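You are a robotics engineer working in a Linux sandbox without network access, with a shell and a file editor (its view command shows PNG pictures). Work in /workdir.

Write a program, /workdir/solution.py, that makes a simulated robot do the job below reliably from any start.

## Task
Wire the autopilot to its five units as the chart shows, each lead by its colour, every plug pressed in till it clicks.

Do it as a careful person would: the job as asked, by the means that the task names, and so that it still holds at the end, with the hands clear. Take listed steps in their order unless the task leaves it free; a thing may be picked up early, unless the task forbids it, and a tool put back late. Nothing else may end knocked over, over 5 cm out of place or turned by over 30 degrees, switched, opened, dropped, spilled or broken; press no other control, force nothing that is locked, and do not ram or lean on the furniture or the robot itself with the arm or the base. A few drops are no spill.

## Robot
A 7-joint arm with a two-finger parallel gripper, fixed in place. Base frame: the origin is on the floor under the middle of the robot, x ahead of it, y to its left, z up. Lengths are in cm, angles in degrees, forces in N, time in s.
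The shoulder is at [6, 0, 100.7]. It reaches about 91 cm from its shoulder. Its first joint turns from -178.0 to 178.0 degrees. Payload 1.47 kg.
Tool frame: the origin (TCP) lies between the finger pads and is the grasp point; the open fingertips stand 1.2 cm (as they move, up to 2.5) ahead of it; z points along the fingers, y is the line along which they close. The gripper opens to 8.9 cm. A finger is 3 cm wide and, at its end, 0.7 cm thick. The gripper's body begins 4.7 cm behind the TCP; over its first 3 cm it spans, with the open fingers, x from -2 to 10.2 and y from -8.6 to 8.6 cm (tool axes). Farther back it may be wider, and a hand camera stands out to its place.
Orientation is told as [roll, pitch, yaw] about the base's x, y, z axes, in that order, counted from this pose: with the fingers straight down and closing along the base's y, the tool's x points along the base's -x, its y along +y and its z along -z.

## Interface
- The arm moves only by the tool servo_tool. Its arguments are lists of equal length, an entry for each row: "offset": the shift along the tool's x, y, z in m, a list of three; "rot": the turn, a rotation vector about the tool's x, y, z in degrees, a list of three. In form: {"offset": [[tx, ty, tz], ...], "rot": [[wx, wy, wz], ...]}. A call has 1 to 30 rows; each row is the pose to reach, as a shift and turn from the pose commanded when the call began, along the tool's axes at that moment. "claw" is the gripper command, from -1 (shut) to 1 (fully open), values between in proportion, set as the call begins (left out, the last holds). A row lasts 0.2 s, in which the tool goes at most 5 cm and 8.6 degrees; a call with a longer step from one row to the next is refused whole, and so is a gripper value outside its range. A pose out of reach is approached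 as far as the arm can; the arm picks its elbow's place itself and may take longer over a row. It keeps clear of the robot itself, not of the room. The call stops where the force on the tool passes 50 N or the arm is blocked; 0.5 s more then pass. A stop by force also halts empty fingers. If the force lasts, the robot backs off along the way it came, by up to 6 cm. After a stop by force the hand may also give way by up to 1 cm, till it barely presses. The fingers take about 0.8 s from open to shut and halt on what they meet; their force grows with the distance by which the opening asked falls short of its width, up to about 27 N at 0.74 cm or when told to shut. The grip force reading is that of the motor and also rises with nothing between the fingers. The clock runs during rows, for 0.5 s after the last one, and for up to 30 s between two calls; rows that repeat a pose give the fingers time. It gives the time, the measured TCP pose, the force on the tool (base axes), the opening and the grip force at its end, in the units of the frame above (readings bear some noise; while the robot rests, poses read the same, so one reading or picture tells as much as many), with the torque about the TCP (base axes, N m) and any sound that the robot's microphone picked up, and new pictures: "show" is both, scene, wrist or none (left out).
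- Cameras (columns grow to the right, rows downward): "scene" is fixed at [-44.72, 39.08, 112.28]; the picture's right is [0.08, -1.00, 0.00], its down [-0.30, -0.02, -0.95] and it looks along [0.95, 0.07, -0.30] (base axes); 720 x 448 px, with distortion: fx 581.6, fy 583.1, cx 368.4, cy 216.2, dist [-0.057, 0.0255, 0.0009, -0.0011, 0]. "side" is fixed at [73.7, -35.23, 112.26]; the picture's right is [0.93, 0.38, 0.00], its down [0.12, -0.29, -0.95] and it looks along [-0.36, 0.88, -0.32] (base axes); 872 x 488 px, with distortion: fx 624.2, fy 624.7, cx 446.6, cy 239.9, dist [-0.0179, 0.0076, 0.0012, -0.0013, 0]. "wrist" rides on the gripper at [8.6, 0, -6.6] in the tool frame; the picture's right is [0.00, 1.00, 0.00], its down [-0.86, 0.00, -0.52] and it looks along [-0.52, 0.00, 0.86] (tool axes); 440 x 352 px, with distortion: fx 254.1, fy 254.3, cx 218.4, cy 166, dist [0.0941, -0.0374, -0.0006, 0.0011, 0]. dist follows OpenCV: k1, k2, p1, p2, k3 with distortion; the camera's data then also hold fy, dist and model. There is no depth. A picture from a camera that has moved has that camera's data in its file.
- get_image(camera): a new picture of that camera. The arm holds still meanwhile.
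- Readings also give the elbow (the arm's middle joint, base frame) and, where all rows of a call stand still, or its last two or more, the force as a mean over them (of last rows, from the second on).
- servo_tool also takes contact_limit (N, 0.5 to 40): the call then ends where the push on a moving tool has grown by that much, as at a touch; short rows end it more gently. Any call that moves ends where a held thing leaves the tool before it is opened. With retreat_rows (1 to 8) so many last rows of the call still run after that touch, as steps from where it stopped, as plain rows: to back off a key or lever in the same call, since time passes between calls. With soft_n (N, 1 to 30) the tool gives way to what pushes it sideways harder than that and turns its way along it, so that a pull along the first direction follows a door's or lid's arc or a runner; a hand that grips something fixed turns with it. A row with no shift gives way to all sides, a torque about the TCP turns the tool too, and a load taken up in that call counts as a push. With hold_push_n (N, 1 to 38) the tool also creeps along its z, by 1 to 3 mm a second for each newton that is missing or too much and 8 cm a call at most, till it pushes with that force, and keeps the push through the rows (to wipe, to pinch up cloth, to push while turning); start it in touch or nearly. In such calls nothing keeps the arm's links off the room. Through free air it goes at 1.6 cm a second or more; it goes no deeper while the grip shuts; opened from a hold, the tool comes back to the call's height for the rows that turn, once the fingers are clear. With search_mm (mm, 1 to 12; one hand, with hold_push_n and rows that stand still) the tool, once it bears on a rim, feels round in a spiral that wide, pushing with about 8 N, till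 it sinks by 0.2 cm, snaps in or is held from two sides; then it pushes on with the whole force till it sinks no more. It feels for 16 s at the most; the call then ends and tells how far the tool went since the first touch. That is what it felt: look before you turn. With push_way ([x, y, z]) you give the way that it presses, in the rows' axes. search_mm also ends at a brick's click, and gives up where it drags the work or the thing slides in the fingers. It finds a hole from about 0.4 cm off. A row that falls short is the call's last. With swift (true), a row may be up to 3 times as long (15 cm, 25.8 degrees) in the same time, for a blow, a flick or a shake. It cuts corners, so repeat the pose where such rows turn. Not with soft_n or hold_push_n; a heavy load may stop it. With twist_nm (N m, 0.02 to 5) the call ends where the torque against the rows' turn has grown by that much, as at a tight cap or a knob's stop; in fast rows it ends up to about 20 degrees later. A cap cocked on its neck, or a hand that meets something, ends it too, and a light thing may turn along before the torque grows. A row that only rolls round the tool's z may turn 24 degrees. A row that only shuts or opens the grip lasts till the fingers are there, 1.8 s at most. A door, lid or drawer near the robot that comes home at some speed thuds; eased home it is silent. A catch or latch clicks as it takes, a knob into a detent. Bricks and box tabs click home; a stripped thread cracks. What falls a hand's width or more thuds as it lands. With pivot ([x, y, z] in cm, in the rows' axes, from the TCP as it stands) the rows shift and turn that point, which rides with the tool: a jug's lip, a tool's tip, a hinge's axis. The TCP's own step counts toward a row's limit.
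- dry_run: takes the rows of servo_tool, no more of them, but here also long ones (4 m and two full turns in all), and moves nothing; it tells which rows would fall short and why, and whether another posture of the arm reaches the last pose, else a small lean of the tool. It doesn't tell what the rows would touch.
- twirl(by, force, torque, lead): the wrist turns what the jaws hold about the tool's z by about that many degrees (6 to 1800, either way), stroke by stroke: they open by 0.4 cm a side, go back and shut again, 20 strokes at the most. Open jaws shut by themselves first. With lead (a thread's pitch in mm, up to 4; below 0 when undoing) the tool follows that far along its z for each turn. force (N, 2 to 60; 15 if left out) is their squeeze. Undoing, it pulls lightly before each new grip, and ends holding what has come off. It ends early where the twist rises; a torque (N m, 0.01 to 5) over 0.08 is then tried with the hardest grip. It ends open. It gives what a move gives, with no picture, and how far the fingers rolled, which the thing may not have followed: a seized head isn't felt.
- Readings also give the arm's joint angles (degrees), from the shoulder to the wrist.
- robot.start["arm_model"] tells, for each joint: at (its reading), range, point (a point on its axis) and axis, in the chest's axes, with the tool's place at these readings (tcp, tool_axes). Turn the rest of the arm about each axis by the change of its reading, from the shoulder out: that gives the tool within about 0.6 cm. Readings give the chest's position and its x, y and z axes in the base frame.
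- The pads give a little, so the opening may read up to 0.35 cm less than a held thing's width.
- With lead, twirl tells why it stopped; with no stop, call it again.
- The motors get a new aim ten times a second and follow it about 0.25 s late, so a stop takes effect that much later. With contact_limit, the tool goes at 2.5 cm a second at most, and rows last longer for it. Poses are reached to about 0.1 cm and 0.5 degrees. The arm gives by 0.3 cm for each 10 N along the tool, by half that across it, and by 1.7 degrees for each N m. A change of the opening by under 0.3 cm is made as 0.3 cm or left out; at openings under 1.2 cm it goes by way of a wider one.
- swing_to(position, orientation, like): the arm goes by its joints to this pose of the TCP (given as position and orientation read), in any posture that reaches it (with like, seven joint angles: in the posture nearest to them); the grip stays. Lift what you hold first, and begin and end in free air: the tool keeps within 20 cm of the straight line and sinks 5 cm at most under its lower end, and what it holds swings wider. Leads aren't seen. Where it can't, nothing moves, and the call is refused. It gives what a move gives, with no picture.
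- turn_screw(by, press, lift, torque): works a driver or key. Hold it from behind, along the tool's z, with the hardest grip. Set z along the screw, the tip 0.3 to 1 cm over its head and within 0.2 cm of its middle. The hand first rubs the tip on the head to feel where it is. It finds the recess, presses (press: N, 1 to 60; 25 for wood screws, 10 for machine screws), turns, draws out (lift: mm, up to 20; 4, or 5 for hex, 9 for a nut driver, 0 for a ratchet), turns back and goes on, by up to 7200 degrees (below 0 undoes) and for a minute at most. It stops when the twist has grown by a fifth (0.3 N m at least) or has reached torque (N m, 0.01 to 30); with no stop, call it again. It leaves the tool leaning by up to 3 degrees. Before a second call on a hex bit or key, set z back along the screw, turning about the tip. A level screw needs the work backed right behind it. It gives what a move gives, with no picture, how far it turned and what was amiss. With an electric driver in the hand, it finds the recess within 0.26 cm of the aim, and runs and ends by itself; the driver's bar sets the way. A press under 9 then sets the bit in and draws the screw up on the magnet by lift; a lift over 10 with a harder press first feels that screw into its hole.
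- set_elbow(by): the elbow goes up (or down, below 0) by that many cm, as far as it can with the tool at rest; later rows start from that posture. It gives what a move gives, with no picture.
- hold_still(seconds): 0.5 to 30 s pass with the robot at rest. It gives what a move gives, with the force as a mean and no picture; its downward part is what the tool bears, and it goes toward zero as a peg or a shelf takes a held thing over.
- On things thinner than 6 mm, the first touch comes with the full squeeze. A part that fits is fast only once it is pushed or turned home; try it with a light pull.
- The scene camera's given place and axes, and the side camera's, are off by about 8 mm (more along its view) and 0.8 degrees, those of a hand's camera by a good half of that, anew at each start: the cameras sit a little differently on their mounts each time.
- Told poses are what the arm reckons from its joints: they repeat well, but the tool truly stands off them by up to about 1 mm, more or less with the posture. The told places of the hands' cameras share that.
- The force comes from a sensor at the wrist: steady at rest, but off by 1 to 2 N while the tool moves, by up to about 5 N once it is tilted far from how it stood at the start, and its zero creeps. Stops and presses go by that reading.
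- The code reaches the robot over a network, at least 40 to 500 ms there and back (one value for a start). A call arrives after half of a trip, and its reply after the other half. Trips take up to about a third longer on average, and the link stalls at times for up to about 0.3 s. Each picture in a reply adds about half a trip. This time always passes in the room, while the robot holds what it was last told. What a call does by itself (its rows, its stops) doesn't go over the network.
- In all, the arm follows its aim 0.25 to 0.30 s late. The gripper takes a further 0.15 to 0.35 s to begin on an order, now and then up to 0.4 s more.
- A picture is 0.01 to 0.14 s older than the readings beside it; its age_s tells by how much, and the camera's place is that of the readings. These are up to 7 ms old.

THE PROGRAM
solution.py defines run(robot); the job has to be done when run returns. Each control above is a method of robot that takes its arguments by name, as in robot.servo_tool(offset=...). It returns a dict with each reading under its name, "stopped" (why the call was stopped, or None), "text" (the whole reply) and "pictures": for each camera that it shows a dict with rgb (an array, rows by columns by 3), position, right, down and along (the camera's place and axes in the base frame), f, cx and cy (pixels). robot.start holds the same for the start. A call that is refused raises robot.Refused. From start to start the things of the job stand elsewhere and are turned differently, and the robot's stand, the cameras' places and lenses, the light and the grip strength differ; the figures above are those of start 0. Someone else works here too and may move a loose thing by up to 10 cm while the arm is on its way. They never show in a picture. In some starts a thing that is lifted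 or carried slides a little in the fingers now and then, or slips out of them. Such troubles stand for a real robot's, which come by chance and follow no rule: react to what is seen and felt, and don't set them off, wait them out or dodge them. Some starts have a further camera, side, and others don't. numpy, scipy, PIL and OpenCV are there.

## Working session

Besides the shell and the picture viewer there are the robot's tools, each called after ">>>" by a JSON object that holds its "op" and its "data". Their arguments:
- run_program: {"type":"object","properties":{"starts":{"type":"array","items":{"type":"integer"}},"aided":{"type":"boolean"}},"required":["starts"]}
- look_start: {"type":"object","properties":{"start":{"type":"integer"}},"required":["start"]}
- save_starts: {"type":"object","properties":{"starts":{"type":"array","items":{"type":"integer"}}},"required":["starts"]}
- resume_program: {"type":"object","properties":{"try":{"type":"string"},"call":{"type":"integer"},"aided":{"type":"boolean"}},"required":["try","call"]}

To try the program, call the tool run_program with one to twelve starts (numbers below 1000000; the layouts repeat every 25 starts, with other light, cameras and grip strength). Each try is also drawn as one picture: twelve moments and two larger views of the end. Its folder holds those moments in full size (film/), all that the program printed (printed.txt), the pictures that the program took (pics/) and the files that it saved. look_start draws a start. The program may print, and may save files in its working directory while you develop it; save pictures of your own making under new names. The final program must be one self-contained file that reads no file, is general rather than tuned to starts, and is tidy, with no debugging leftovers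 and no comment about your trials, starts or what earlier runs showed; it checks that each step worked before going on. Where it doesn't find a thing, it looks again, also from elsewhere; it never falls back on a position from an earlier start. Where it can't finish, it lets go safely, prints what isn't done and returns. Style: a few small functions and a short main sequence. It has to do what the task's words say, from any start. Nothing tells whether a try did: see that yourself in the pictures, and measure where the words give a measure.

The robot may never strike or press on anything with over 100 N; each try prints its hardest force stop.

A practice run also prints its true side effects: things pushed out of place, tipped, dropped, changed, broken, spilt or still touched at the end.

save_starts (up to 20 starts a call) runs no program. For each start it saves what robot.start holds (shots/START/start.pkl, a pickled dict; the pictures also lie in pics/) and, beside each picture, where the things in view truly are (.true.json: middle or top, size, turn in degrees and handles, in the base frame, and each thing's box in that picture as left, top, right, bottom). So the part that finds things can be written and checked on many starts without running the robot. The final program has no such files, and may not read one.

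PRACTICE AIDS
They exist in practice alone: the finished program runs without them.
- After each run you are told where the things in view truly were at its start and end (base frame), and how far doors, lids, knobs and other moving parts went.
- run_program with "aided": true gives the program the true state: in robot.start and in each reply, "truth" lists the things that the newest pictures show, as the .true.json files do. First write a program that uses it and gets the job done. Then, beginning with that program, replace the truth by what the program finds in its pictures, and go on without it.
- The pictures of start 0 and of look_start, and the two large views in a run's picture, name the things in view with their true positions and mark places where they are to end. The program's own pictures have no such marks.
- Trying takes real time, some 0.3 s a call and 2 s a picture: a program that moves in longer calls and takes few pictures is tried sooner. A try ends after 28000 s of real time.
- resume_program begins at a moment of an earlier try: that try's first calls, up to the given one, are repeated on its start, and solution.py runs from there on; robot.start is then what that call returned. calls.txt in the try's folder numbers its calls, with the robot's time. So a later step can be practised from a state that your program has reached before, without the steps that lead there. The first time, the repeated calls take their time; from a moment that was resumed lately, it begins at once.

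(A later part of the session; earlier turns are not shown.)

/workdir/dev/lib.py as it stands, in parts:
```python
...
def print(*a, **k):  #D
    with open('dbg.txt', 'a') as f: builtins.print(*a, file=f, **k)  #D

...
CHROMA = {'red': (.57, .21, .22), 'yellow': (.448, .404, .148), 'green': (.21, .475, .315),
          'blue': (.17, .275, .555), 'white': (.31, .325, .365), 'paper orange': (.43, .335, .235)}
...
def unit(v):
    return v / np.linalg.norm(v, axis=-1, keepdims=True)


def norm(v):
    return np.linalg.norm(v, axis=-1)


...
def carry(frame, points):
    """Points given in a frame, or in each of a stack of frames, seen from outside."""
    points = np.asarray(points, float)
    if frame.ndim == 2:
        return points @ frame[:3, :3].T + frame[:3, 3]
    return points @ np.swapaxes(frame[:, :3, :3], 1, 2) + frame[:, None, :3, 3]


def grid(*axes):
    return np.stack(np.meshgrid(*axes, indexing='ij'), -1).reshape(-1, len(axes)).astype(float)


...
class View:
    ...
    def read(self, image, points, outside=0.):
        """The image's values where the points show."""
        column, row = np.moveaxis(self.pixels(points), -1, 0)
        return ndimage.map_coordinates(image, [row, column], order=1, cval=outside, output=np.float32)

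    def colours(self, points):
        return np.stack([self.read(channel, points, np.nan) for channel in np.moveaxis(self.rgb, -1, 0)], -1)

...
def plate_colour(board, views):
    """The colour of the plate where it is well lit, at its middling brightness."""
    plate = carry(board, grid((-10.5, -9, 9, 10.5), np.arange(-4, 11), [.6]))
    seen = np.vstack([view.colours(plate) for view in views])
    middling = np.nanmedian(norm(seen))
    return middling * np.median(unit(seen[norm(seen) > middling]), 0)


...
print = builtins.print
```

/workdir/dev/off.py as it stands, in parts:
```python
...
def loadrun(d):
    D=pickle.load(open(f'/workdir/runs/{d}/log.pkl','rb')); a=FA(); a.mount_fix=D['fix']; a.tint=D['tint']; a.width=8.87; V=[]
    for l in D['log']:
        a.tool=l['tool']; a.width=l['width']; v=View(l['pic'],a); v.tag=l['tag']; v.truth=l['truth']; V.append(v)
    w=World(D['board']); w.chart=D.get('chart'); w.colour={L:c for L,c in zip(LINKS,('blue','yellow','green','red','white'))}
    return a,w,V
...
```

```bash
cd /workdir; cat src/g_plan.py
```

```text
# ---------------------------------------------------------------- choosing grips and ways

# plug: its pose as it lies; held: its pose in the tool's frame once gripped, y along the closing line;
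# across: its size between the pads; bend: the side, along that y, to which its cord curves.
Grip = namedtuple('Grip', 'cost plug tool held opening across bend')
# The slopes at which a plug is gripped for plugging, by the camera's side: that of its cord, or of its pin.
SLOPES = {-1: (14, 19, 23, 28, 35, 43), 1: (55, 50, 60, 45)}


def fouling(cords, tool, width):
    """About how many cm of cord lie where the fingers go, and how many in the bulk of the hand."""
    local = carry(inv(tool), cords)
    local = local[norm(local - (0, 0, -5)) < 14]
    balls = hand_balls(width)
    balls = balls[balls[:, 3] > 0]
    fingers = (abs(local - (0, 0, .3)) < (1.6, width / 2 + .9, 2.3)).all(1)
    return np.array([fingers.sum(), (norm(local[:, None] - balls[:, :3]) < balls[:, 3]).any(1).sum()]) / 45


def plug_in_hand(slope, camera_side, depth):
    """A plug's pose in the tool's frame. slope: the fingers' angle off its normal, toward its pin;
    depth: how far the pads' lowest corner reaches past its axis. The pads end just behind its face."""
    cos, sin = np.cos(np.radians(slope)), np.sin(np.radians(slope))
    tool = aimed((0, 0, 0), (-cos, 0, sin), camera_side * np.array([sin, 0, cos]))
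    corners = carry(tool, [(-1.5, 0, TIP), (1.5, 0, TIP)])
    tool[:3, 3] = -depth - corners[:, 0].min(), 0, -FACE_CLEAR - corners[:, 2].max()
    return inv(tool)


def contact(slope, depth):
    """How much of the plug's length the pads bear on."""
    corner, tan = FACE_CLEAR + 3 * np.cos(np.radians(slope)), np.tan(np.radians(abs(slope) + .1))
    return min(corner + depth * tan, 2.3) - max(corner - depth / tan, FACE_CLEAR)


def grip_frames(link, plug):
    """The ways to set the closing line across a plug: the plug's frame turned so, and its size between the pads."""
    wide, thick = link.body
    if thick:
        frames = [(plug @ turn(z=roll), thick if roll % 180 else wide) for roll in range(0, 360, 90)]
    else:
        frames = [(aimed(plug[:3, 3], plug[:3, 2], UP + (1e-6, 0, 0)) @ turn(z=roll), wide) for roll in range(0, 360, 20)]
    return frames if plug[2, 2] < STANDING else [max(frames, key=lambda f: f[0][2, 0])]


def squared(tool, plug):
    """A plug's pose in the tool's frame once the jaws have centred and squared it."""
    local = inv(tool) @ plug
    x, _, z, middle = (local @ pose(-UP * BODY / 2))[:3].T * (1, 0, 1)
    return aimed(middle + unit(z) * BODY / 2, z, x)


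def grips(world, link, plug, loosely=False):
    """The grips on a plug that the hand has room for. loosely: also those that are only fit to move it."""
    own = carry(inv(plug), world.leads[link])
    cords = np.vstack([world.cords(link), world.leads[link][(norm(own[:, :2]) > 1.4) | (abs(own[:, 2] + 3) > 4.5)]])
    shapes = [(slope, side, 0, 0) for side in SLOPES for slope in SLOPES[side]]
    if loosely:
        shapes = list(product((-40, -20, 0, 20, 40), (1, -1), (0, -18, 18, -33, 33), (0, -16, 16)))
    depths = np.arange(1.3, -.2 if loosely else .42, -.04)
    for (slope, camera_side, skew, roll), (frame, across) in product(shapes, grip_frames(link, plug)):
        level = frame if plug[2, 2] < STANDING else aimed(plug[:3, 3], plug[:3, 2], UP)
        slanted = level @ pose(-UP * BODY / 2) @ turn(x=skew) @ turn(z=roll) @ pose(UP * BODY / 2)
        tools = slanted @ [pose((-depth, 0, 0)) for depth in depths] @ inv(plug_in_hand(slope, camera_side, 0))
        bend, found = np.clip(carry(inv(level), np.vstack([plug[:3, 3], world.leads[link]]))[:, 1].mean(), -1, 1), []
        for spare in (1.4, .7):
            opening = np.hypot(*link.body) + spare + abs(skew) / 25
            fits = np.flatnonzero(world.hand_room(tools, opening) > .04)
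            if not len(fits) or world.hand_room(tools[fits[0]] @ pose((0, 0, -APPROACH)), opening)[0] < 0:
                continue
            tool, depth = tools[fits[0]], depths[fits[0]]
            cost = (fouling(cords, tool, opening) @ (6, .5) + 1.4 - spare + (abs(skew) + abs(roll)) / 10
                    + 6 * excess(1.3 - contact(slope, max(depth, .3))) + excess(5 * (.55 - depth))
                    + sum(8 * excess(1 - norm(carry(old, -8 * UP) - carry(tool, -8 * UP)) / 5) for old in world.failed))
            found.append(Grip(cost, frame, tool, squared(tool, level), opening, across, bend))
        if found:
            grip = min(found, key=lambda grip: grip.cost)
            if (cost := grip.cost + world.ease(grip.tool)) < 50:
                yield grip._replace(cost=cost)


def seatings(world, link, end, held, across):
    """The tool's poses with the held plug home in its socket, each with its cost, the best first."""
    leans = range(-120, 121, 15) if not link.body[1] else (0, 180) if across == link.body[0] else (90, 270)
    cords, found = world.cords(link), []
    for lean in leans:
        tool = world.home(link, end, lean) @ inv(held)
        way = np.array([tool, tool @ pose((0, 0, -APPROACH)), raised(tool, 6)])
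        if world.hand_room(way, across + RELEASE).min() > 0:
            cost = world.ease(tool) + fouling(cords, tool, across + RELEASE) @ (2, .6) + excess(abs(lean) / 90)
            found.append((cost, tool))
    return sorted((seat for seat in found if seat[0] < 30), key=lambda seat: seat[0])


def usual_holds(world, link, end):
    """For each side of the camera, the first hold with which the hand has room at this socket."""
    holds = [[plug_in_hand(slope, side, .5) for slope in SLOPES[side]] for side in SLOPES]
    return [next((held for held in some if seatings(world, link, end, held, link.body[0])), some[0]) for some in holds]


def resting_places(world, link, end, plugs, costs):
    """Of some poses on the table, those where a plug can be gripped well for this socket, each with its cost,
    the best first. Those over a case are laid on its top."""
    around = carry(np.array(plugs), grid([0], (-3, 0, 3), (2, -1, -3.5)))
    ground = world.ground(around)
    around[..., 2] += ground
    local = carry(inv(world.board), around)
    cords = world.cords(link)
    cords = cKDTree(np.vstack([cords[world.height(cords) < 8], SHOULDER]))
    among_cases = (abs(local[..., 0]).min(1) < 17) * np.where(ground.max(1) > 1, 5, 12)
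    costs = (np.array(costs) + excess(2.6 - cords.query(around)[0].min(1)) + among_cases
             + excess(3.5 - world.gap(around + 3 * UP).min(1)) + 40 * np.ptp(ground, axis=1)
             + 9 * excess(-6 - local[..., 1].min(1)) + excess(abs(local[..., 0]).max(1) - 35))
    holds, found = usual_holds(world, link, end), []
    for index in np.argsort(costs)[:100]:
        plug = raised(plugs[index], ground[index].max())
        tools = plug @ inv(holds)
        ease = [world.ease(tool) for tool in tools] + 30 * excess(-world.hand_room(tools, 3.5))
        found.append((costs[index] + min(ease.min() + 2, ease.mean()), plug))
    return sorted((place for place in found if place[0] < 40), key=lambda place: place[0])


def places_round(world, link, end):
    """Where the loose plug may lie, pointing away, while the other is in this socket."""
    socket = world.socket(link, end)
    socket[2] = world.board[2, 3] + .6
    ways = [(heading(world.front + angle), far) for angle in range(0, 360, 10) for far in (9, 13, 16, 19)]
    return resting_places(world, link, 1 - end, [aimed(socket + far * way, way, UP) for way, far in ways],
                          [((far - 15.5) / 4) ** 2 for _, far in ways])


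def places_near(world, link, plug, distance):
    """Where a plug that is hard to reach may be laid instead: about this far off, and not by the lead's other plug."""
    yaw = np.degrees(np.arctan2(plug[1, 2], plug[0, 2]))
    middle = np.array([*plug[:2, 3], world.board[2, 3] + .6])
    moves = grid(*[np.arange(-21, 22, 3)] * 2, (-80, -55, -30, 0, 30, 55, 80))
    plugs = [aimed(middle + (x, y, 0), heading(yaw + twist), UP) for x, y, twist in moves]
    faces, backs = np.moveaxis(carry(np.array(plugs), [0 * UP, -17 * UP]), 1, 0)
    costs = np.hypot(.15 * (norm(moves[:, :2]) - distance), .03 * moves[:, 2]) + excess(distance - norm(moves[:, :2]))
    costs += .3 * excess(norm((backs - SHOULDER)[:, :2]) - 56)
    for other in world.loose_places(link):
        costs += 2 * excess(5.5 - norm(faces - other)) * (norm(other - plug[:3, 3]) > 1.1)
    return resting_places(world, link, 0, plugs, costs)


def bringing(grip, tool, place):
    """The pose, turned as this one, that has the held plug at a place."""
    return pose(place - (tool @ grip.held)[:3, 3]) @ tool


def ways_by_landing(world, link, grip, seat, places):
    """The stops for a lead's first plug, each with its cost: the lead is hung over a place, the other plug is
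    set down there, and the lead is drawn on to the socket. It lands best on the side to which its cord curves."""
    plug = seat @ grip.held
    side = grip.bend * plug[:3, 1]
    for (cost, place), tool in product(places, (seat, aimed((0, 0, 0), -UP, np.cross(UP, seat[:3, 1])))):
        if fouling(carry(place, grid((0, 1.4), (-2, 0, 2), (0, -2, -4))), seat, grip.across + RELEASE).any():
            continue
        steep = -(tool @ grip.held)[2, 2]
        landing = place[:3, 3] + DRAG * (place[:3, 3] - plug[:3, 3]) * (1, 1, 0)
        hanging = 1.8 * side - 3.3 * (1 + np.sqrt(abs(1 - steep ** 2))) * plug[:3, 0] - (29.4 - 8.6 * steep) * UP
        touch = bringing(grip, tool, landing - hanging)
        lifted = between(raised(grip.tool, 10), raised(touch, 3))
        lifted = lifted[len(lifted) // 2]
        lifted[2, 3] = touch[2, 3] + 2
        cost += 10 * excess(.3 - side @ place[:3, 2]) + snagging(world, link, np.linspace(landing, plug[:3, 3] + 8 * UP, 20))
        yield cost, [raised(grip.tool, 10), lifted, raised(touch, 3), raised(touch, -1.5), raised(seat, 6)], place[:3, 3]


def snagging(world, link, points):
    """How much of the other leads is near these points, which the lead's cord will sweep."""
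    cords = world.cords(link)
    return (cKDTree(points).query(cords[world.height(cords) > 2.5])[0] < 1.2).sum() / 45


def ways_on_tether(world, link, end, grip, seat):
    """The stops for a lead's second plug, round the seated one in front, behind or above, each with its cost."""
    anchor, plug = world.socket(link, 1 - end) + (BODY + RELIEF) * UP, seat @ grip.held
    middle = ((grip.tool @ grip.held)[:3, 3] + plug[:3, 3]) / 2
    if norm(middle - plug[:3, 3]) < .6:
        yield 0, [], None
    for aside, height, cost in ((8, 13, 0), (-6, 14, 2), (0, 17, 3)):
        via = middle + aside * heading(world.front) + (height - world.height(middle)) * UP
        stops = [raised(grip.tool, height / 2), bringing(grip, seat, via), raised(seat, height - 6)]
        tails = carry(np.array(through([grip.tool] + stops)) @ grip.held, [-UP * (BODY + RELIEF)])[:, 0]
        yield cost + snagging(world, link, np.linspace(tails, anchor, 16).reshape(-1, 3)), stops, None


def winding(world, link, grip, tools):
    """How much a way strains a lead that is seated at one end: by going far, or by turning the hand into its cord."""
    if not world.seats(link):
        return 0
    plugs = np.array([grip.tool] + tools) @ grip.held
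    away = carry(plugs, [-UP * (BODY + RELIEF)])[:, 0] - carry(world.seats(link)[0], -UP * (BODY + RELIEF))
    ahead = plugs[:, :3, 0] + plugs[:, :3, 2]
    angle = np.degrees(np.unwrap(np.angle((ahead @ (1, 1j, 0)) / (away @ (1, 1j, 0)))))
    if angle[0] * np.sign(grip.bend) > 130:
        angle -= 360 * np.sign(grip.bend)
    length = norm(away) + abs(angle) / 50
    WIND[:] = abs(angle).max().round(), angle[[0, -1]].round(), length.max().round()  #D
    return (excess((abs(angle).max() - max(abs(angle[0]), 110)) / 13)
            + 3 * excess(length.max() - max(length[0] + 1, TETHER)))
WIND = []  #D


def best_run(world, link, plan, start):
    """The postures that take the hand through a plan, and their cost; None if there is no clear way."""
    grip, runs = plan.grip, []
    for long_way in (False, True):
        cost = winding(world, link, grip, through([grip.tool] + plan.stops, long_way)) + long_way
        tools = through((approach(grip) if start is None else []) + [grip.tool] + plan.stops, long_way)
        if cost < 40 and world.hand_room(np.array(tools), grip.across).min() > -.15:
            run = postures_along(world, tools, start)
            if run:
                runs.append((run[0], cost + run[1] / 3))
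        if runs and runs[0][1] < 4:
            break
    return min(runs, key=lambda run: run[1], default=None)


def approach(grip):
    """The stops from high over a plug down to its grip."""
    ready = grip.tool @ pose((0, 0, -APPROACH))
    inward = unit(SHOULDER - ready[:3, 3]) * (1, 1, 0) * np.clip(norm(SHOULDER - ready[:3, 3]) - 68, 0, 6)
    return [pose(11 * UP + inward) @ ready @ pose((0, 0, -3)), ready]


# stops: the way on from the grip; rest: where a loose plug will then lie; run: the postures on the way.
Plan = namedtuple('Plan', 'cost grip stops rest run')


def best_plan(world, link, options, start):
    """The best of the most promising plans for which the arm has a way.
    start: the arm's posture if it holds the plug already."""
    plans = []
    for plan in sorted((option for option in options if option.cost < 100), key=lambda option: option.cost)[:60]:
        if len(plans) >= 5 and (len(plans) == 12 or min(other.cost for other in plans) < plan.cost + 8):
            break
        if run := best_run(world, link, plan, start):
            plans.append(plan._replace(cost=plan.cost + run[1], run=run[0]))
    return min(plans, key=lambda plan: plan.cost, default=None)


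def best_grips(world, link, plugs, loosely=False):
    return sorted((grip for plug in plugs for grip in grips(world, link, plug, loosely)), key=lambda grip: grip.cost)


def cord_pieces(world, link):
    """Frames like a plug's on the plainest pieces of the cord that lie a little way off the loose plugs."""
    lead, pieces = world.leads[link], []
    for point in lead[abs(cKDTree(world.loose_places(link)).query(lead)[0] - 8) < 2.5]:
        near = lead[norm(lead - point) < 2]
        if len(near) > 20 and all(norm(point - carry(piece, -1.8 * UP)) > 2 for _, piece in pieces):
            spread, axes = np.linalg.eigh(np.cov(near.T))
            pieces.append((spread[1] / spread[2], aimed(near.mean(0) + 1.8 * axes[:, 2], axes[:, 2], UP + (1e-6, 0, 0))))
    return [piece for _, piece in sorted(pieces, key=lambda piece: piece[0])[:3]]


def plan_plugging(world, link, candidates, start=None):
    """The best way to bring a plug over the lead's next socket with one of these grips."""
    end, options = world.open_end(link), []
    places = [] if world.seats(link) else places_round(world, link, end)[:8:2]
    for grip in candidates:
        for seat_cost, seat in seatings(world, link, end, grip.held, grip.across)[:3]:
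            ways = ways_on_tether(world, link, end, grip, seat) if world.seats(link) else \
                ways_by_landing(world, link, grip, seat, places)
            options += [Plan(grip.cost + seat_cost + cost, grip, stops + [raised(seat, HOVER + link.pin)], rest, None)
                        for cost, stops, rest in ways]
    return best_plan(world, link, options, start)


def way_to_rest(world, grip, place):
    """The stops that lay the held plug down at a place."""
    tools = np.array([raised(place @ inv(grip.held), lift) for lift in np.arange(.05, 3, .1)])
    ends = grip.tool, tools[np.argmax(world.hand_room(tools, grip.opening) > .08)]
    height = world.ground(np.linspace(ends[0][:3, 3], ends[1][:3, 3], 20)).max() + 6
    return [raised(tool, max(height - world.height(tool[:3, 3]), 2)) for tool in ends] + [ends[1]]


def plan_moving(world, link, candidates, start=None, distance=0):
    """The best way to lay a plug where it is easier to grip, with one of these grips."""
    options, places = [], {}
    for grip in candidates:
        key = grip.plug.tobytes()
        if key not in places:
            places[key] = places_round(world, link, 1 - world.open_end(link)) if world.seats(link) else \
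                places_near(world, link, grip.plug, distance)
        for cost, place in places[key][:15]:
            stops = way_to_rest(world, grip, place)
            cost += grip.cost + world.ease(stops[-1]) + 50 * (world.hand_room(np.array(stops), grip.opening).min() < 0)
            options.append(Plan(cost, grip, stops, place[:3, 3], None))
    return best_plan(world, link, options, start)
```

```bash
cd /workdir; cat src/h_act.py
```

```text
# ---------------------------------------------------------------- handling the plugs

def holding(arm):
    """Whether the jaws' opening is that of a plug."""
    return arm.grip is not None and .95 < arm.width < 2.2


def aim_again(arm, world, link, grip):
    """Looks at the plug from close by and returns the grip, set right unless the lead's own cord blurs the view."""
    TAG[0] = 'ready'  #D
    outline = Outline([arm.look()], world.colour[link], link, carry(grip.plug, -UP * BODY / 2), grip.across)
    if outline.windows:
        plug = outline.fit(grip.plug, LEVEL)
        print('   ready', round(outline.match(plug), 2), round(outline.match(grip.plug, 0), 2), (inv(grip.plug) @ plug)[:3, 3], off(plug, link, world))  #D
        if outline.match(plug) > .8 and norm(plug[:3, 3] - grip.plug[:3, 3]) < 1:
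            return grip._replace(plug=plug, tool=plug @ inv(grip.plug) @ grip.tool)
        if outline.match(grip.plug, strictness=0) > .7:
            return grip
    raise Trouble('the plug is not where it was seen')


def close_on(arm, world, link, grip, sizes):
    """Shuts the jaws on a plug till they hold it by one of these sizes, if any are named.
    A flat plug may jam by its edges or roll the wrong way: then the jaws come again, shifted or rolled."""
    level = grip.plug if grip.plug[2, 2] < STANDING else aimed(grip.plug[:3, 3], grip.plug[:3, 2], UP)
    middle, least = carry(level, -UP * BODY / 2), 0
    for shift, roll in ((0, 0), (.8, 0), (-.8, 0), (0, 18), (0, -18), (0, 0)):
        tool = raised(level @ pose((0, shift, 0)) @ turn(z=roll) @ inv(level) @ grip.tool, abs(roll) / 30)
        if arm.grip:
            if world.hand_room(tool, grip.opening)[0] < 0:
                continue
            arm.jaws(grip.opening)
            arm.slide(tool, contact_limit=8)
        arm.jaws(0)
        across = next((size for size in link.body if abs(arm.width - size) < .15), arm.width)
        if link.body[1] and across < 2.2:
            least = max(least, .95 if across > 1.8 else (sum(link.body) - across) / 2)
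        plug = raised(level, np.clip(least + world.ground(middle) - world.height(middle), 0, .4))
        arm.grip = grip._replace(tool=arm.aim, held=squared(arm.tool, plug), across=across)
        if not sizes or across in sizes or not holding(arm) or grip.plug[2, 2] < STANDING:
            return
        print('   jammed', arm.width)  #D


def come_near(arm, world, plan):
    """Brings the hand, opened as far as the grip needs, to the start of its last straight way."""
    arm.travel(world, plan.run[0])
    arm.jaws(plan.grip.opening)
    arm.follow(plan.run[1:len(through(approach(plan.grip)))])


def come_down(arm, grip):
    """Goes the last way to a grip, feeling for anything under the fingers."""
    arm.slide(grip.tool @ pose((0, 0, 1 - APPROACH)))
    arm.slide(grip.tool, contact_limit=6)
    if norm(arm.tool[:3, 3] - grip.tool[:3, 3]) > .5:
        TAG[0] = 'blocked'; arm.look(); print('   blocked', (inv(grip.tool) @ arm.tool)[:3, 3])  #D
        raise Trouble('something is in the way of the fingers')


def take(arm, world, link, plan, sizes):
    """Comes down on a plug, looks once more and grips it."""
    come_near(arm, world, plan)
    grip = aim_again(arm, world, link, plan.grip) if plan.grip.plug[2, 2] > STANDING else plan.grip
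    come_down(arm, grip)
    close_on(arm, world, link, grip, sizes)
    TAG[0] = 'grip'; arm.look()  #D
    print('   grip', arm.width, (inv(grip.tool) @ arm.tool)[:3, 3], off(arm.tool @ arm.grip.held, link, world))  #D
    if not holding(arm):
        raise Trouble('the grip missed the plug')


def carry_out(arm, world, link, plan):
    """Carries the held plug along the plan's way; at its top the hanging lead may come to rest."""
    if world.seats(link): winding(world, link, plan.grip, list(forward(plan.run)[0])); print('   wind', *WIND)  #D
    world.leads[link], arm.way = np.zeros((0, 3)), plan.run
    if plan.rest is not None:
        world.expected[link] = plan.rest
    top = len(plan.run) - forward(plan.run[::-1])[0][:, 2, 3].round(1).argmax()
    arm.follow(plan.run[:top])
    arm.wait(4)
    arm.follow(plan.run[top:])


def rise(arm, world):
    """Takes the empty hand up over the cords; where one has caught on it, dips and goes round."""
    for attempt in range(8):
        short = 22 - world.height(carry(arm.aim, TIP * UP))
        if short < 2:
            break
        back = -arm.aim[:3, 2] * (1, 1, 0) * short / 2
        ways = [pose(UP * short + back * share) @ arm.aim for share in (1, .4, 0, -.5)]
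        runs = [postures_along(world, between(arm.aim, tool), arm.joints) for tool in ways]
        costs = [(run[1] if run else 200) + 3 * index + 500 * (world.hand_room(tool, arm.width)[0] < 1)
                 for index, (run, tool) in enumerate(zip(runs, ways))]
        if not arm.slide(ways[np.argmin(costs)], contact_limit=5):
            print('   rise stopped', short.round(), world.height(carry(arm.aim, TIP * UP)).round(), str(arm.reply['stopped'])[:70])  #D
            aside = arm.aim @ pose(((0, 4, -2), (0, -6, -2), (-4, 0, -2), (4, 2, -2))[attempt % 4])
            if world.hand_room(raised(aside, -2), arm.width)[0] > 1:
                arm.slide(raised(arm.aim, -2), contact_limit=5)
                arm.slide(raised(aside, -2), contact_limit=5)
    if arm.width < WIDE - .5:
        arm.jaws(WIDE)


def let_go(arm, world):
    """Opens the jaws a little and draws the hand back and up."""
    if world.height(carry(arm.aim, TIP * UP)) < 18:
        arm.jaws(min(max(arm.width, 1.2) + RELEASE, 4))
        arm.slide(arm.aim @ pose((0, 0, -APPROACH)), contact_limit=6)
    arm.grip = arm.way = None
    rise(arm, world)


def bear_down(arm, depth, limit):
    """Lowers the hand, yielding sideways, till it pushes with this force; tells whether a click was heard."""
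    rows = [raised(arm.aim, -drop) for drop in np.arange(.1, depth, .1)]
    return 'snap' in str(arm.servo(rows, soft_n=2, contact_limit=limit).get('heard'))


def press(arm, link, top):
    """Presses a plug whose pin has dipped below the socket's top and tells whether it clicked.
    If it stalls nearly home, the fingers may bear on a cord: they then grip it higher."""
    start, leeway = arm.aim, .3 if top - arm.tool[2, 3] > .5 else .18
    for force, higher in ((22, 0), (25, .35), (28, .7)):
        if higher:
            arm.jaws(arm.width + .6)
            arm.slide(raised(start, arm.tool[2, 3] + .35 - start[2, 3]))
            arm.jaws(0)
        clicked = bear_down(arm, 2.2, force) | arm.ease_off()
        print('   press', force, clicked, arm.tool[:3, 3] - start[:3, 3], round(top - arm.tool[2, 3] - link.pin, 2))  #D
        if clicked or top + higher - arm.tool[2, 3] < link.pin - .4 or norm(arm.tool[:2, 3] - start[:2, 3]) > leeway:
            return clicked
    return False


def feel_and_press(arm, link, over):
    """Touches down beside the socket to feel its top, then in rings round its middle, and presses where the pin
    dips in. Lifting between the touches keeps the plug from turning in the fingers. Tells whether it clicked."""
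    rings = [radius * heading(angle) for radius, step in ((0, 360), (.17, 60), (.34, 30))
             for angle in range(0, 360, step)]
    heights, pressed = [], False
    for shift in [-.7 * unit(over[:3, 2] * (1, 1, 0))] + rings:
        start = pose(shift + UP * (max(heights) + .25 - over[2, 3] if heights else 0)) @ over
        arm.slide(raised(arm.aim, start[2, 3] - arm.aim[2, 3]))
        arm.settle(start)
        if bear_down(arm, 1.7, 8):
            return True
        touch = arm.tool[:3, 3]
        heights.append(touch[2])
        top, thin = max(heights[-4:]), link.hole[0] < .5
        if not holding(arm) or abs(top - over[2, 3] + HOVER) > .65:
            break
        if top - touch[2] > (.4 if thin and len(heights) > 2 else .1):
            print('   felt', np.array(heights) - over[2, 3] + HOVER)  #D
            if press(arm, link, top):
                return True
            if pressed or norm(arm.tool[:2, 3] - touch[:2]) > .3:
                break
            heights, pressed = heights + [touch[2]] * 3, True
    print('   felt', np.array(heights) - over[2, 3] + HOVER)  #D
    return False


def press_home(arm, world, link, end):
    """Lowers the held plug into its socket and presses till it clicks; else lifts it out again."""
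    hover = aimed(world.socket(link, end) + (link.pin + HOVER) * UP, -UP, (arm.aim @ arm.grip.held)[:3, 0])
    over = hover @ inv(arm.grip.held)
    arm.slide(over)
    TAG[0] = 'hover'; arm.look()  #D
    print('   hover', arm.width, off(arm.tool @ arm.grip.held, link, world))  #D
    if not feel_and_press(arm, link, over):
        TAG[0] = 'failed'; arm.look(); print('   failed', off(arm.tool @ arm.grip.held, link, world))  #D
        arm.slide(raised(arm.aim, over[2, 3] + .5 - arm.aim[2, 3]))
        raise Trouble('the plug did not click')


def locate(arm, world, link):
    """Looks for the lead's loose plugs: where they should be, where its cord shows, then all over the table."""
    everywhere = carry(world.board, [(-30, 4, 0), (30, 4, 0), (0, 6, 0), (-32, 18, 0), (32, 18, 0)])
    for place in (world.expected.get(link), None, *everywhere):
        if world.loose[link]:
            return
        if place is None:
            low = world.leads[link][world.height(world.leads[link]) < 4]
            place = np.median(low, 0) if len(low) > 100 else None
        if place is not None:
            TAG[0] = 'locate'  #D
            survey(arm, world, place)
    if not world.loose[link]:
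        raise OutOfReach('no loose plug was found')


def choose(world, link, may_move):
    """The plan for the lead's next socket, or one that moves a plug that cannot be gripped well, and which it is."""
    plugging = plan_plugging(world, link, best_grips(world, link, world.loose[link]))
    limit = np.inf if plugging is None else (plugging.cost - 20) * (may_move and plugging.cost > 40)
    moving = plan_moving(world, link, best_grips(world, link, world.loose[link], True)[:10]) if limit else None
    print(world.colour[link], world.open_end(link), 'plan', desc(world, plugging), 'move', desc(world, moving), 't', DBG[1].reply['clock'], 'n', len(LOG)); LOG[-1]['state'] = snap(world)  #D
    return (moving, False) if moving and moving.cost < limit else (plugging, True)


def plug_in(arm, world, link, may_move):
    """One try at the lead's next socket."""
    locate(arm, world, link)
    end, world.expected[link] = world.open_end(link), world.loose[link][0][:3, 3]
    plan, plugging = choose(world, link, may_move)
    if plan is None:
        raise OutOfReach('the plug is out of reach')
    world.expected[link] = plan.grip.plug[:3, 3]
    world.failed.append(plan.grip.tool)
    sizes = [size for size in link.body if plugging and size and seatings(world, link, end, plan.grip.held, size)]
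    take(arm, world, link, plan, sizes)
    plan = plan_plugging(world, link, [arm.grip], arm.joints) if arm.grip.across in sizes else None
    if plugging: print('   then', desc(world, plan))  #D
    if plan:
        carry_out(arm, world, link, plan)
        press_home(arm, world, link, end)
        world.seated.add((link, end))
        world.failed.clear()
        let_go(arm, world)


def put_down(arm, world, link):
    """Lays the held plug where it is easy to grip again, or else back where it was taken."""
    grip = arm.grip._replace(tool=arm.aim)
    plan = plan_moving(world, link, [grip], arm.joints)
    print('   put', desc(world, plan))  #D
    if plan:
        carry_out(arm, world, link, plan)
    elif arm.way is not None:
        world.expected[link] = grip.plug[:3, 3]
        arm.follow(arm.way[norm(arm.way - arm.joints).argmin()::-1])
        arm.slide(raised(arm.grip.tool, .3), contact_limit=4)


def tease_apart(arm, world, link):
    """Pinches the cord of a lead whose plugs cannot be gripped, and draws it aside."""
    with suppress(OutOfReach):
        locate(arm, world, link)
    plan = plan_moving(world, link, best_grips(world, link, cord_pieces(world, link), True)[:10], distance=8)
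    print('  TEASE', desc(world, plan), len(LOG)); LOG[-1]['state'] = snap(world)  #D
    if plan:
        world.failed.append(plan.grip.tool)
        come_near(arm, world, plan)
        come_down(arm, plan.grip)
        arm.jaws(0)
        TAG[0] = 'pinch'; arm.look(); print('   pinch', arm.width)  #D
        carry_out(arm, world, link, plan._replace(run=plan.run[len(through(approach(plan.grip) + [plan.grip.tool])):]))


def unplug(world, link, end, lift=0):
    """Takes a plug in its socket as the one to grip next."""
    print('  UNPLUG', world.colour[link], end)  #D
    world.seated.discard((link, end))
    world.loose[link] = [raised(world.home(link, end), lift)]


def try_once(arm, world, link, step, *details):
    """Does one step on a lead and ends with the hand empty and clear. Returns how badly it went: 0, 1 if the plug
    was not caught or was lost, 2 if there was no way to it."""
    setback = 0
    try:
        step(arm, world, link, *details)
    except (Trouble, arm.robot.Refused) as trouble:
        print('  TROUBLE', str(trouble)[:100], 't', arm.reply['clock'])  #D
        setback = (not holding(arm)) + isinstance(trouble, OutOfReach)
    if holding(arm):
        with suppress(Trouble, arm.robot.Refused):
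            put_down(arm, world, link)
    let_go(arm, world)
    world.loose[link] = []
    return setback


def connect(arm, world, link):
    """Plugs in both ends of a lead, the unit's first, and looks whether they hold.
    If the second plug is too hard to get at, the first is taken out again to lay the lead anew."""
    stuck = misses = 0
    for attempt in range(14):
        seats = len(world.seats(link))
        if misses > 1 and not seats:
            misses = try_once(arm, world, link, tease_apart)
        setback = try_once(arm, world, link, plug_in, attempt % 3 < 2)
        stuck, misses = stuck + 1 + setback, misses + 1 if setback else 0
        if len(world.seats(link)) > seats:
            stuck = 0
        elif stuck > 5 and world.seats(link):
            unplug(world, link, 1 - world.open_end(link))
            stuck = misses = 0
        if world.open_end(link) is None:
            TAG[0] = 'done'  #D
            survey(arm, world, (world.socket(link, 0) + world.socket(link, 1)) / 2)
        if world.open_end(link) is None or stuck > 11:
            return


def wire_all(arm, world):
    """Works through the leads, then again through any that are not home, and returns those that remain.
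    The back row goes first, from its middle out, as the hand leans over the front row."""
    lifted = {}
    for _ in range(4):
        for link in sorted(LINKS, key=lambda link: abs(link.sockets[1][0]) - link.sockets[1][1]):
            if link in lifted and world.open_end(link) is None:
                unplug(world, link, *lifted[link])
            if world.open_end(link) is not None:
                connect(arm, world, link)
        TAG[0] = 'done'  #D
        survey(arm, world, world.board[:3, 3])
        lifted = find_lifted(arm, world)
        if not lifted and not world.unfinished():
            break
    return {*lifted, *world.unfinished()}


def run(robot):
    arm, world = Arm(robot), None
    try:
        world = find_board(arm)
        DBG.extend([world, arm])  #D
        read_chart(arm, world)
        TAG[0] = 'first'  #D
        for x in (28, -28):
            survey(arm, world, carry(world.board, (x, 4, 0)))
        missing = wire_all(arm, world)
    except (Trouble, robot.Refused) as trouble:
        print('Stopped early:', trouble)
        missing = world.unfinished() if world else LINKS
        if world:
            with suppress(Trouble, robot.Refused):
                let_go(arm, world)
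    finally:  #D
        if world: pickle.dump(dict(log=LOG, board=world.board, chart=world.chart, fix=arm.mount_fix, tint=arm.tint), open('log.pkl', 'wb'))  #D
    print('Not wired: ' + ', '.join(link.name for link in missing) if missing else 'All five leads are wired.')
    print('t', arm.reply['clock'])  #D
DBG = []  #D
def snap(w): return dict(seated=[(LINKS.index(l), e) for l, e in w.seated], leads=[np.float32(w.leads[l]) for l in LINKS], loose=[list(w.loose[l]) for l in LINKS])  #D
def desc(w, p):  #D
    if not p: return 'none'  #D
    g = p.grip; loc = lambda x: carry(inv(w.board), x).round().astype(int)[:2]  #D
    return f"c{p.cost:.0f} g{g.cost:.0f} a{np.degrees(np.arcsin(g.held[2,2])):.0f}{'B' if g.held[0,2]>0 else 'A'} b{g.bend:.0f} w{g.across} at{loc(g.plug[:3,3])} y{np.degrees(np.arctan2(*(inv(w.board)@g.plug)[1::-1,2])):.0f} dip{-np.degrees(np.arcsin(g.plug[2,2])):.0f} roll{np.degrees(np.arcsin(g.plug[2,1])):.0f}" + (f" rest{loc(p.rest)} y{np.degrees(np.arctan2(*(inv(w.board)@p.stops[-1]@g.held)[1::-1,2])):.0f}" if p.rest is not None else '')  #D
def off(plug, link, w):  #D
    T = [t for t in LOG[-1]['truth'] or [] if t['name'] == w.colour[link] + ' plug']  #D
    if not T: return ''  #D
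    m = carry(plug, -UP * (BODY - link.pin) / 2); t = min(T, key=lambda t: norm(m - t['centre']))  #D
    return f"true{plug[:3,:3].T @ (t['centre'] - m)} tilt {t['tilt']} vs {np.degrees(np.arccos(-plug[2,2])):.0f}"  #D
```

```bash
cd /workdir; cat dev/off.py; cat dev/reg.py; cat dev/mk.py; cat sm.sh; cat build.py; ls runs | tail -30
```

```text
from lib import *
import glob
class FA: pass
def loadrun(d):
    D=pickle.load(open(f'/workdir/runs/{d}/log.pkl','rb')); a=FA(); a.mount_fix=D['fix']; a.tint=D['tint']; a.width=8.87; V=[]
    for l in D['log']:
        a.tool=l['tool']; a.width=l['width']; v=View(l['pic'],a); v.tag=l['tag']; v.truth=l['truth']; V.append(v)
    w=World(D['board']); w.chart=D.get('chart'); w.colour={L:c for L,c in zip(LINKS,('blue','yellow','green','red','white'))}
    return a,w,V
def mont(ims,nc,fn='/workdir/dev/v.png'):
    ims=[np.ascontiguousarray(i) for i in ims]
    while len(ims)%nc: ims.append(np.zeros_like(ims[0]))
    cv2.imwrite(fn,np.vstack([np.hstack(ims[i:i+nc]) for i in range(0,len(ims),nc)])[...,::-1])
R14=[f'014_start{s}' for s in (101,103,105,108,110,111,113,115,116,119,121,124)]
RGB={'blue':(40,80,255),'yellow':(220,190,0),'green':(0,170,60),'red':(230,30,30),'white':(120,120,120)}
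def draw(w,k=9,extra=()):
    top=np.full((int(42*k),int(100*k),3),255,np.uint8); side=np.full((int(22*k),int(100*k),3),255,np.uint8)
    T=lambda p:(int((p[0]+50)*k),int((28-p[1])*k)); S=lambda p:(int((p[0]+50)*k),int((21-p[2])*k))
    for x0,x1,y0,y1,h in CASES: cv2.rectangle(top,T((x0,y0)),T((x1,y1)),(0,0,0)); cv2.rectangle(side,S((x0,0,0)),S((x1,0,h)),(0,0,0))
    c=carry(inv(w.board)@w.chart,[(-21,0,0),(21,0,0)]); cv2.line(top,T(c[0]),T(c[1]),(0,0,0),2)
    for L in LINKS:
        for p in carry(inv(w.board),w.leads[L]): cv2.circle(top,T(p),1,RGB[w.colour[L]],-1); cv2.circle(side,S(p),1,RGB[w.colour[L]],-1)
        for pl in w.loose[L]:
            a,b=carry(inv(w.board)@pl,[(0,0,-2.6),(0,0,1)]); cv2.arrowedLine(top,T(a),T(b),(255,0,255),1); cv2.arrowedLine(side,S(a),S(b),(255,0,255),1)
    for p in extra: p=carry(inv(w.board),p); cv2.circle(top,T(p),2,(0,200,200),-1); cv2.circle(side,S(p),2,(0,200,200),-1)
    return np.vstack([top,side])
def restore(w,s):
    w.seated={(LINKS[i],e) for i,e in s['seated']}; w.leads={L:np.float64(p) for L,p in zip(LINKS,s['leads'])}; w.loose={L:list(p) for L,p in zip(LINKS,s['loose'])}
def logof(d): return pickle.load(open(f'/workdir/runs/{d}/log.pkl','rb'))['log']
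def tiles(vs,L,colour,plugs,mid,half=35,k=4):
    ims=[]
    for v in vs:
        u=v.pixels(mid).astype(int).clip(0,(439,351))
        for src in (v.rgb,np.repeat(v.mask(colour)[...,None]*255,3,2).astype(np.uint8)):
            im=cv2.resize(np.pad(src,((half,half),(half,half),(0,0)))[u[1]:u[1]+2*half,u[0]:u[0]+2*half],None,fx=k,fy=k,interpolation=cv2.INTER_CUBIC)
            for P,c in zip(plugs,((255,0,255),(0,255,255),(255,128,0))):
                for part in plug_parts(L,L.body[0]):
                    h=cv2.convexHull(np.float32((v.pixels(carry(P,part))-u+half+.5)*k)); cv2.polylines(im,[h.astype(np.int32)],True,c,1)
            ims.append(im)
    return ims
def world_at(s):
    w=World(s['board']); w.chart=s['chart']; w.colour=dict(zip(LINKS,('blue','yellow','green','red','white'))); restore(w,s['state']); return w,LINKS[s['li']]
# usage: reg.py libname step runs...  -> survey regression against the truth
import sys,glob,importlib,pickle,numpy as np,builtins
sys.path.insert(0,'/workdir/dev'); B=importlib.import_module(sys.argv[1]); B.print=lambda *a,**k:None
from numpy.linalg import norm
class FA: pass
out=[]
for f in sorted(sum((glob.glob(f'/workdir/runs/{p}*/log.pkl') for p in sys.argv[3:]),[])):
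    D=pickle.load(open(f,'rb')); a=FA(); a.mount_fix=D['fix']; a.tint=D['tint']; G=D['log']
    def view(l):
        a.tool=l['tool']; a.width=l['width']; return B.View(l['pic'],a)
    w=B.World(D['board']); w.chart=D['chart']; w.colour=dict(zip(B.LINKS,('blue','yellow','green','red','white')))
    if hasattr(B,'plate_colour'): a.tint=B.plate_colour(w.board,[view(l) for l in G if l['tag']==''][1:-1])
    S=[i for i,l in enumerate(G) if 'centre' in l]; step=max(int(sys.argv[2]),len(S)//10)
    for i in S[int(f[-9])%step::step]:
        ls=G[i+1-G[i]['n']:i+1]; vs=[view(l) for l in ls]; c=G[i]['centre']; w.seated={(B.LINKS[k],e) for k,e in G[i]['before']['seated']}
        for L in B.LINKS:
            col=w.colour[L]; T={}
            for l in ls:
                for t in l['truth']:
                    if t['name']==col+' plug': T.setdefault(tuple(np.round(t['centre'],1)),[]).append(t)
            T=[np.array(k) for k,v in T.items() if len(v)>=3 and all(norm(np.array(k)-s[:3,3]-B.UP*.7)>.6 for s in w.seats(L))]
            P,s=B.carve(w,vs,col,c); F=B.find_plugs(w,vs,L,P,s); M=[B.carry(p,-B.UP*(B.BODY-L.pin)/2) for p in F]
            errs=[min([norm(m-t) for m in M],default=9) for t in T if abs(t-c)[:2].max()<17]
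            allT=[t['centre'] for l in ls for t in l['truth'] if t['name']==col+' plug']
            false=sum(min([norm(m-t) for t in allT],default=9)>1.5 for m in M)
            out.append((f[14:26],i,col,errs,false,len(B.cord_of(P,F+w.seats(L))),len(P)))
pickle.dump(out,open(f'/workdir/dev/reg_{sys.argv[1]}.pkl','wb'))
for col in ('blue','yellow','green','red','white'):
    o=[x for x in out if x[2]==col]; e=np.array(sum((x[3] for x in o),[])); n=np.array([x[5] for x in o])
    print(col,'true',len(e),'missed',(e>1.5).sum(),'err',np.percentile(e[e<1.5],[50,90,98]).round(2),'false',sum(x[4] for x in o),'cloud',np.percentile(n,[50,80,95,100]).astype(int),'raw',np.percentile([x[6] for x in o],[50,80,95,100]).astype(int))
# usage: mk.py RUN n 'python body using arm, world'  -> builds solution.py with the state of that log entry embedded
import sys,pickle,base64,zlib,subprocess,numpy as np
run,n,body=sys.argv[1],int(sys.argv[2]),sys.argv[3]
D=pickle.load(open(f'/workdir/runs/{run}/log.pkl','rb')); st=D['log'][n-1]['state']
S=dict(board=D['board'].tolist(),chart=D['chart'].tolist(),fix=D['fix'].tolist(),tint=D['tint'].tolist(),seated=st['seated'],leads=[np.round(p,2).tolist() for p in st['leads']],loose=[[q.tolist() for q in p] for p in st['loose']])
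blob=base64.b64encode(zlib.compress(pickle.dumps(S,2))).decode()
open('/workdir/dev/_res.py','w').write(f'''
def run(robot):
    import base64, zlib
    S=pickle.loads(zlib.decompress(base64.b64decode({blob!r})))
    arm=Arm(robot); world=World(np.array(S['board'])); world.chart=np.array(S['chart']); arm.mount_fix=np.array(S['fix']); arm.tint=np.array(S['tint'])
    world.colour=dict(zip(LINKS,('blue','yellow','green','red','white'))); DBG.extend([world, arm]); LOG.append(dict(pic=None))
    world.seated={{(LINKS[i],e) for i,e in S['seated']}}; world.leads={{L:np.array(p).reshape(-1,3) for L,p in zip(LINKS,S['leads'])}}; world.loose={{L:[np.array(q) for q in p] for L,p in zip(LINKS,S['loose'])}}
    blue,yellow,green,red,white=LINKS
    try:
'''+''.join('        '+l+'\n' for l in body.split('\n'))+'''    finally:
        LOG[0].update({k:v for k,v in LOG[1].items() if k in ('pic','tool','width','truth','tag')} if len(LOG)>1 else {})
        pickle.dump(dict(log=LOG, board=world.board, chart=world.chart, fix=arm.mount_fix, tint=arm.tint), open('log.pkl', 'wb'))
''')
subprocess.run(['python3','build.py','dev/_res.py'],cwd='/workdir')
l=[l for l in open(f'/workdir/runs/{run}/calls.txt') if 'get_image' in l]
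print('call',l[n-1].strip())
#!/bin/bash
for d in /workdir/runs/$1_start*; do echo "== $(basename $d) $(tail -2 $d/dbg.txt | tr '\n' ' ') plans $(grep -c ' plan ' $d/dbg.txt)"; awk '/ plan /{p=substr($1,1,1) $2} /TROUBLE|HEARD|UNSEATED|LIFTED|HOLE|UNPLUG|FORCE|jammed|rise stopped|refused|Traceback|Error|Stopped/{k=($1=="TROUBLE")? $3" "$4" "$5" "$6 : ($1=="HEARD"||$1=="UNSEATED")? $1" "$2 : $1; c[p":"k]++} END{for(k in c) print k" x"c[k]}' $d/dbg.txt | sort | tr '\n' ';'; echo; done
import sys,glob,re
src=''.join(open(f).read() for f in sorted(glob.glob('/workdir/src/*.py')))
mode=sys.argv[1] if len(sys.argv)>1 else 'dev'
open('/workdir/dev/lib.py','w').write(src+'\nprint = builtins.print\n')
if mode=='final': src=''.join(l for l in src.splitlines(True) if not l.rstrip().endswith('#D'))
elif mode!='dev': src+='\n'+open(mode).read()
open('/workdir/solution.py','w').write(src)
041_start218
041_start219
041_start223
042_start219
043_start219
044_start219
045_start200
045_start202
045_start205
045_start206
045_start207
045_start208
045_start209
045_start210
045_start211
045_start212
045_start218
045_start223
046_start226
046_start228
046_start229
046_start238
046_start239
046_start240
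046_start241
046_start242
046_start244
046_start245
046_start246
046_start249
```

```bash
cd /workdir/dev && cat > t50.py <<'EOF'
from off import *
import sys
g=np.array(CHROMA['white']); full=CHROMA['yellow']-g; side=unit(np.cross(full,[1,1,1.])); side*=np.sign(side[0])
def at(v,P):
    c=v.colours(P); c=c[np.isfinite(c).all(1)&(v.read(v.free,P)>.99)]/v.arm.tint; t=c.sum(1,keepdims=True); ti=(c-t*g)/(t+.12)
    return np.c_[ti@full/(full@full), ti@side/norm(full)]
for d in sorted(glob.glob('/workdir/runs/046_*'))+sorted(glob.glob('/workdir/runs/045_*')):
    a,w,V=loadrun(d[14:]); a.tint=plate_colour(w.board,[v for v in V if v.tag==''][1:-1])
    paper=carry(w.chart,grid(np.arange(-5,5.1,1),[0],(8,9,15,16)))
    P=np.vstack([at(v,paper) for v in V if v.tag in('done','first','inspect')])
    ap=carry(w.board,grid((-5.5,-2,2,5.5),(-3.8,3.8),[3.2])); A=np.vstack([at(v,ap) for v in V if v.tag in('done','first','inspect')])
    Y=[]
    for v in V:
        if v.tag in('done','first','locate'):
            c=[t['centre'] for t in v.truth if t['name']=='yellow plug']
            if c: Y.append(at(v,np.array(c)+(0,0,.3)))
    Y=np.vstack(Y); Y=Y[Y[:,0]>.55]
    f=lambda X:f"amt{np.percentile(X[:,0],[10,50,90]).round(2)} side{np.percentile(X[:,1],[10,50,90]).round(2)}"
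    print(d[-3:],'paper',f(P),'| ap',f(A),'| yel',f(Y))
EOF
python3 t50.py
```

```text
226 paper amt[0.08 0.53 0.57] side[0.03 0.15 0.17] | ap amt[0.53 0.89 1.02] side[0.17 0.34 0.39] | yel amt[0.8  1.09 1.31] side[0.05 0.09 0.2 ]
228 paper amt[0.43 0.55 0.71] side[0.06 0.15 0.17] | ap amt[0.6  0.87 1.  ] side[0.24 0.34 0.38] | yel amt[0.9  1.09 1.36] side[0.05 0.1  0.22]
229 paper amt[0.37 0.53 0.61] side[0.06 0.15 0.18] | ap amt[0.59 0.94 1.07] side[0.25 0.36 0.41] | yel amt[0.94 1.15 1.34] side[0.06 0.1  0.19]
238 paper amt[0.43 0.54 0.71] side[0.06 0.17 0.2 ] | ap amt[0.58 0.87 0.99] side[0.21 0.35 0.39] | yel amt[0.89 1.08 1.39] side[0.06 0.09 0.22]
239 paper amt[0.16 0.53 0.75] side[0.03 0.15 0.19] | ap amt[0.6  0.87 0.98] side[0.24 0.35 0.38] | yel amt[0.88 1.1  1.36] side[0.06 0.1  0.23]
240 paper amt[0.21 0.55 0.78] side[0.02 0.17 0.19] | ap amt[0.61 0.86 1.01] side[0.22 0.35 0.39] | yel amt[0.89 1.12 1.4 ] side[0.06 0.09 0.18]
241 paper amt[0.41 0.52 0.68] side[0.06 0.15 0.18] | ap amt[0.59 0.89 1.01] side[0.23 0.36 0.39] | yel amt[0.97 1.16 1.35] side[0.06 0.11 0.21]
242 paper amt[0.25 0.52 0.57] side[0.02 0.15 0.16] | ap amt[0.58 0.85 0.97] side[0.15 0.33 0.36] | yel amt[0.88 1.1  1.32] side[0.06 0.1  0.21]
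244 paper amt[0.3  0.53 0.7 ] side[0.05 0.16 0.19] | ap amt[0.48 0.88 1.02] side[0.13 0.36 0.4 ] | yel amt[1.   1.17 1.4 ] side[0.07 0.1  0.2 ]
245 paper amt[0.12 0.54 0.67] side[0.01 0.16 0.19] | ap amt[0.57 0.89 1.  ] side[0.2  0.35 0.39] | yel amt[0.89 1.11 1.37] side[0.06 0.09 0.2 ]
246 paper amt[0.36 0.52 0.73] side[0.06 0.16 0.18] | ap amt[0.57 0.87 0.99] side[0.24 0.36 0.4 ] | yel amt[0.75 1.06 1.29] side[0.06 0.07 0.18]
249 paper amt[0.18 0.52 0.57] side[0.01 0.16 0.19] | ap amt[0.62 0.85 0.98] side[0.26 0.35 0.39] | yel amt[0.83 1.09 1.34] side[0.06 0.09 0.23]
200 paper amt[0.39 0.52 0.71] side[0.05 0.15 0.17] | ap amt[0.58 0.88 1.03] side[0.21 0.34 0.39] | yel amt[0.93 1.12 1.32] side[0.06 0.09 0.21]
202 paper amt[0.14 0.54 0.59] side[0.02 0.17 0.19] | ap amt[0.6  0.87 1.01] side[0.24 0.36 0.4 ] | yel amt[0.87 1.09 1.35] side[0.07 0.09 0.19]
205 paper amt[0.32 0.54 0.68] side[0.06 0.17 0.19] | ap amt[0.61 0.87 0.98] side[0.17 0.35 0.39] | yel amt[0.96 1.15 1.37] side[0.06 0.1  0.22]
206 paper amt[0.27 0.53 0.75] side[0.02 0.15 0.17] | ap amt[0.55 0.89 1.04] side[0.23 0.34 0.4 ] | yel amt[0.85 1.1  1.32] side[0.05 0.09 0.2 ]
207 paper amt[0.21 0.54 0.67] side[0.02 0.15 0.17] | ap amt[0.6  0.87 1.  ] side[0.21 0.34 0.38] | yel amt[0.83 1.09 1.37] side[0.05 0.08 0.23]
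208 paper amt[0.25 0.53 0.65] side[0.04 0.15 0.17] | ap amt[0.58 0.87 0.99] side[0.13 0.34 0.37] | yel amt[0.88 1.11 1.29] side[0.05 0.09 0.22]
209 paper amt[0.15 0.54 0.57] side[0.01 0.15 0.17] | ap amt[0.5  0.85 0.99] side[0.15 0.34 0.37] | yel amt[0.78 1.06 1.32] side[0.06 0.09 0.21]
210 paper amt[0.29 0.53 0.63] side[0.06 0.17 0.18] | ap amt[0.58 0.86 0.98] side[0.19 0.35 0.38] | yel amt[0.86 1.11 1.36] side[0.07 0.09 0.2 ]
211 paper amt[0.32 0.55 0.62] side[0.06 0.16 0.18] | ap amt[0.55 0.9  1.05] side[0.19 0.35 0.4 ] | yel amt[0.81 1.12 1.39] side[0.06 0.09 0.24]
212 paper amt[0.23 0.53 0.58] side[0.02 0.16 0.18] | ap amt[0.6  0.87 0.99] side[0.2  0.36 0.39] | yel amt[0.84 1.11 1.35] side[0.07 0.09 0.2 ]
218 paper amt[0.32 0.53 0.59] side[0.04 0.15 0.17] | ap amt[0.59 0.87 0.99] side[0.21 0.34 0.38] | yel amt[0.77 1.05 1.3 ] side[0.05 0.08 0.23]
223 paper amt[0.36 0.52 0.74] side[0.04 0.15 0.17] | ap amt[0.54 0.86 0.97] side[0.17 0.34 0.38] | yel amt[0.91 1.09 1.29] side[0.06 0.1  0.18]
```

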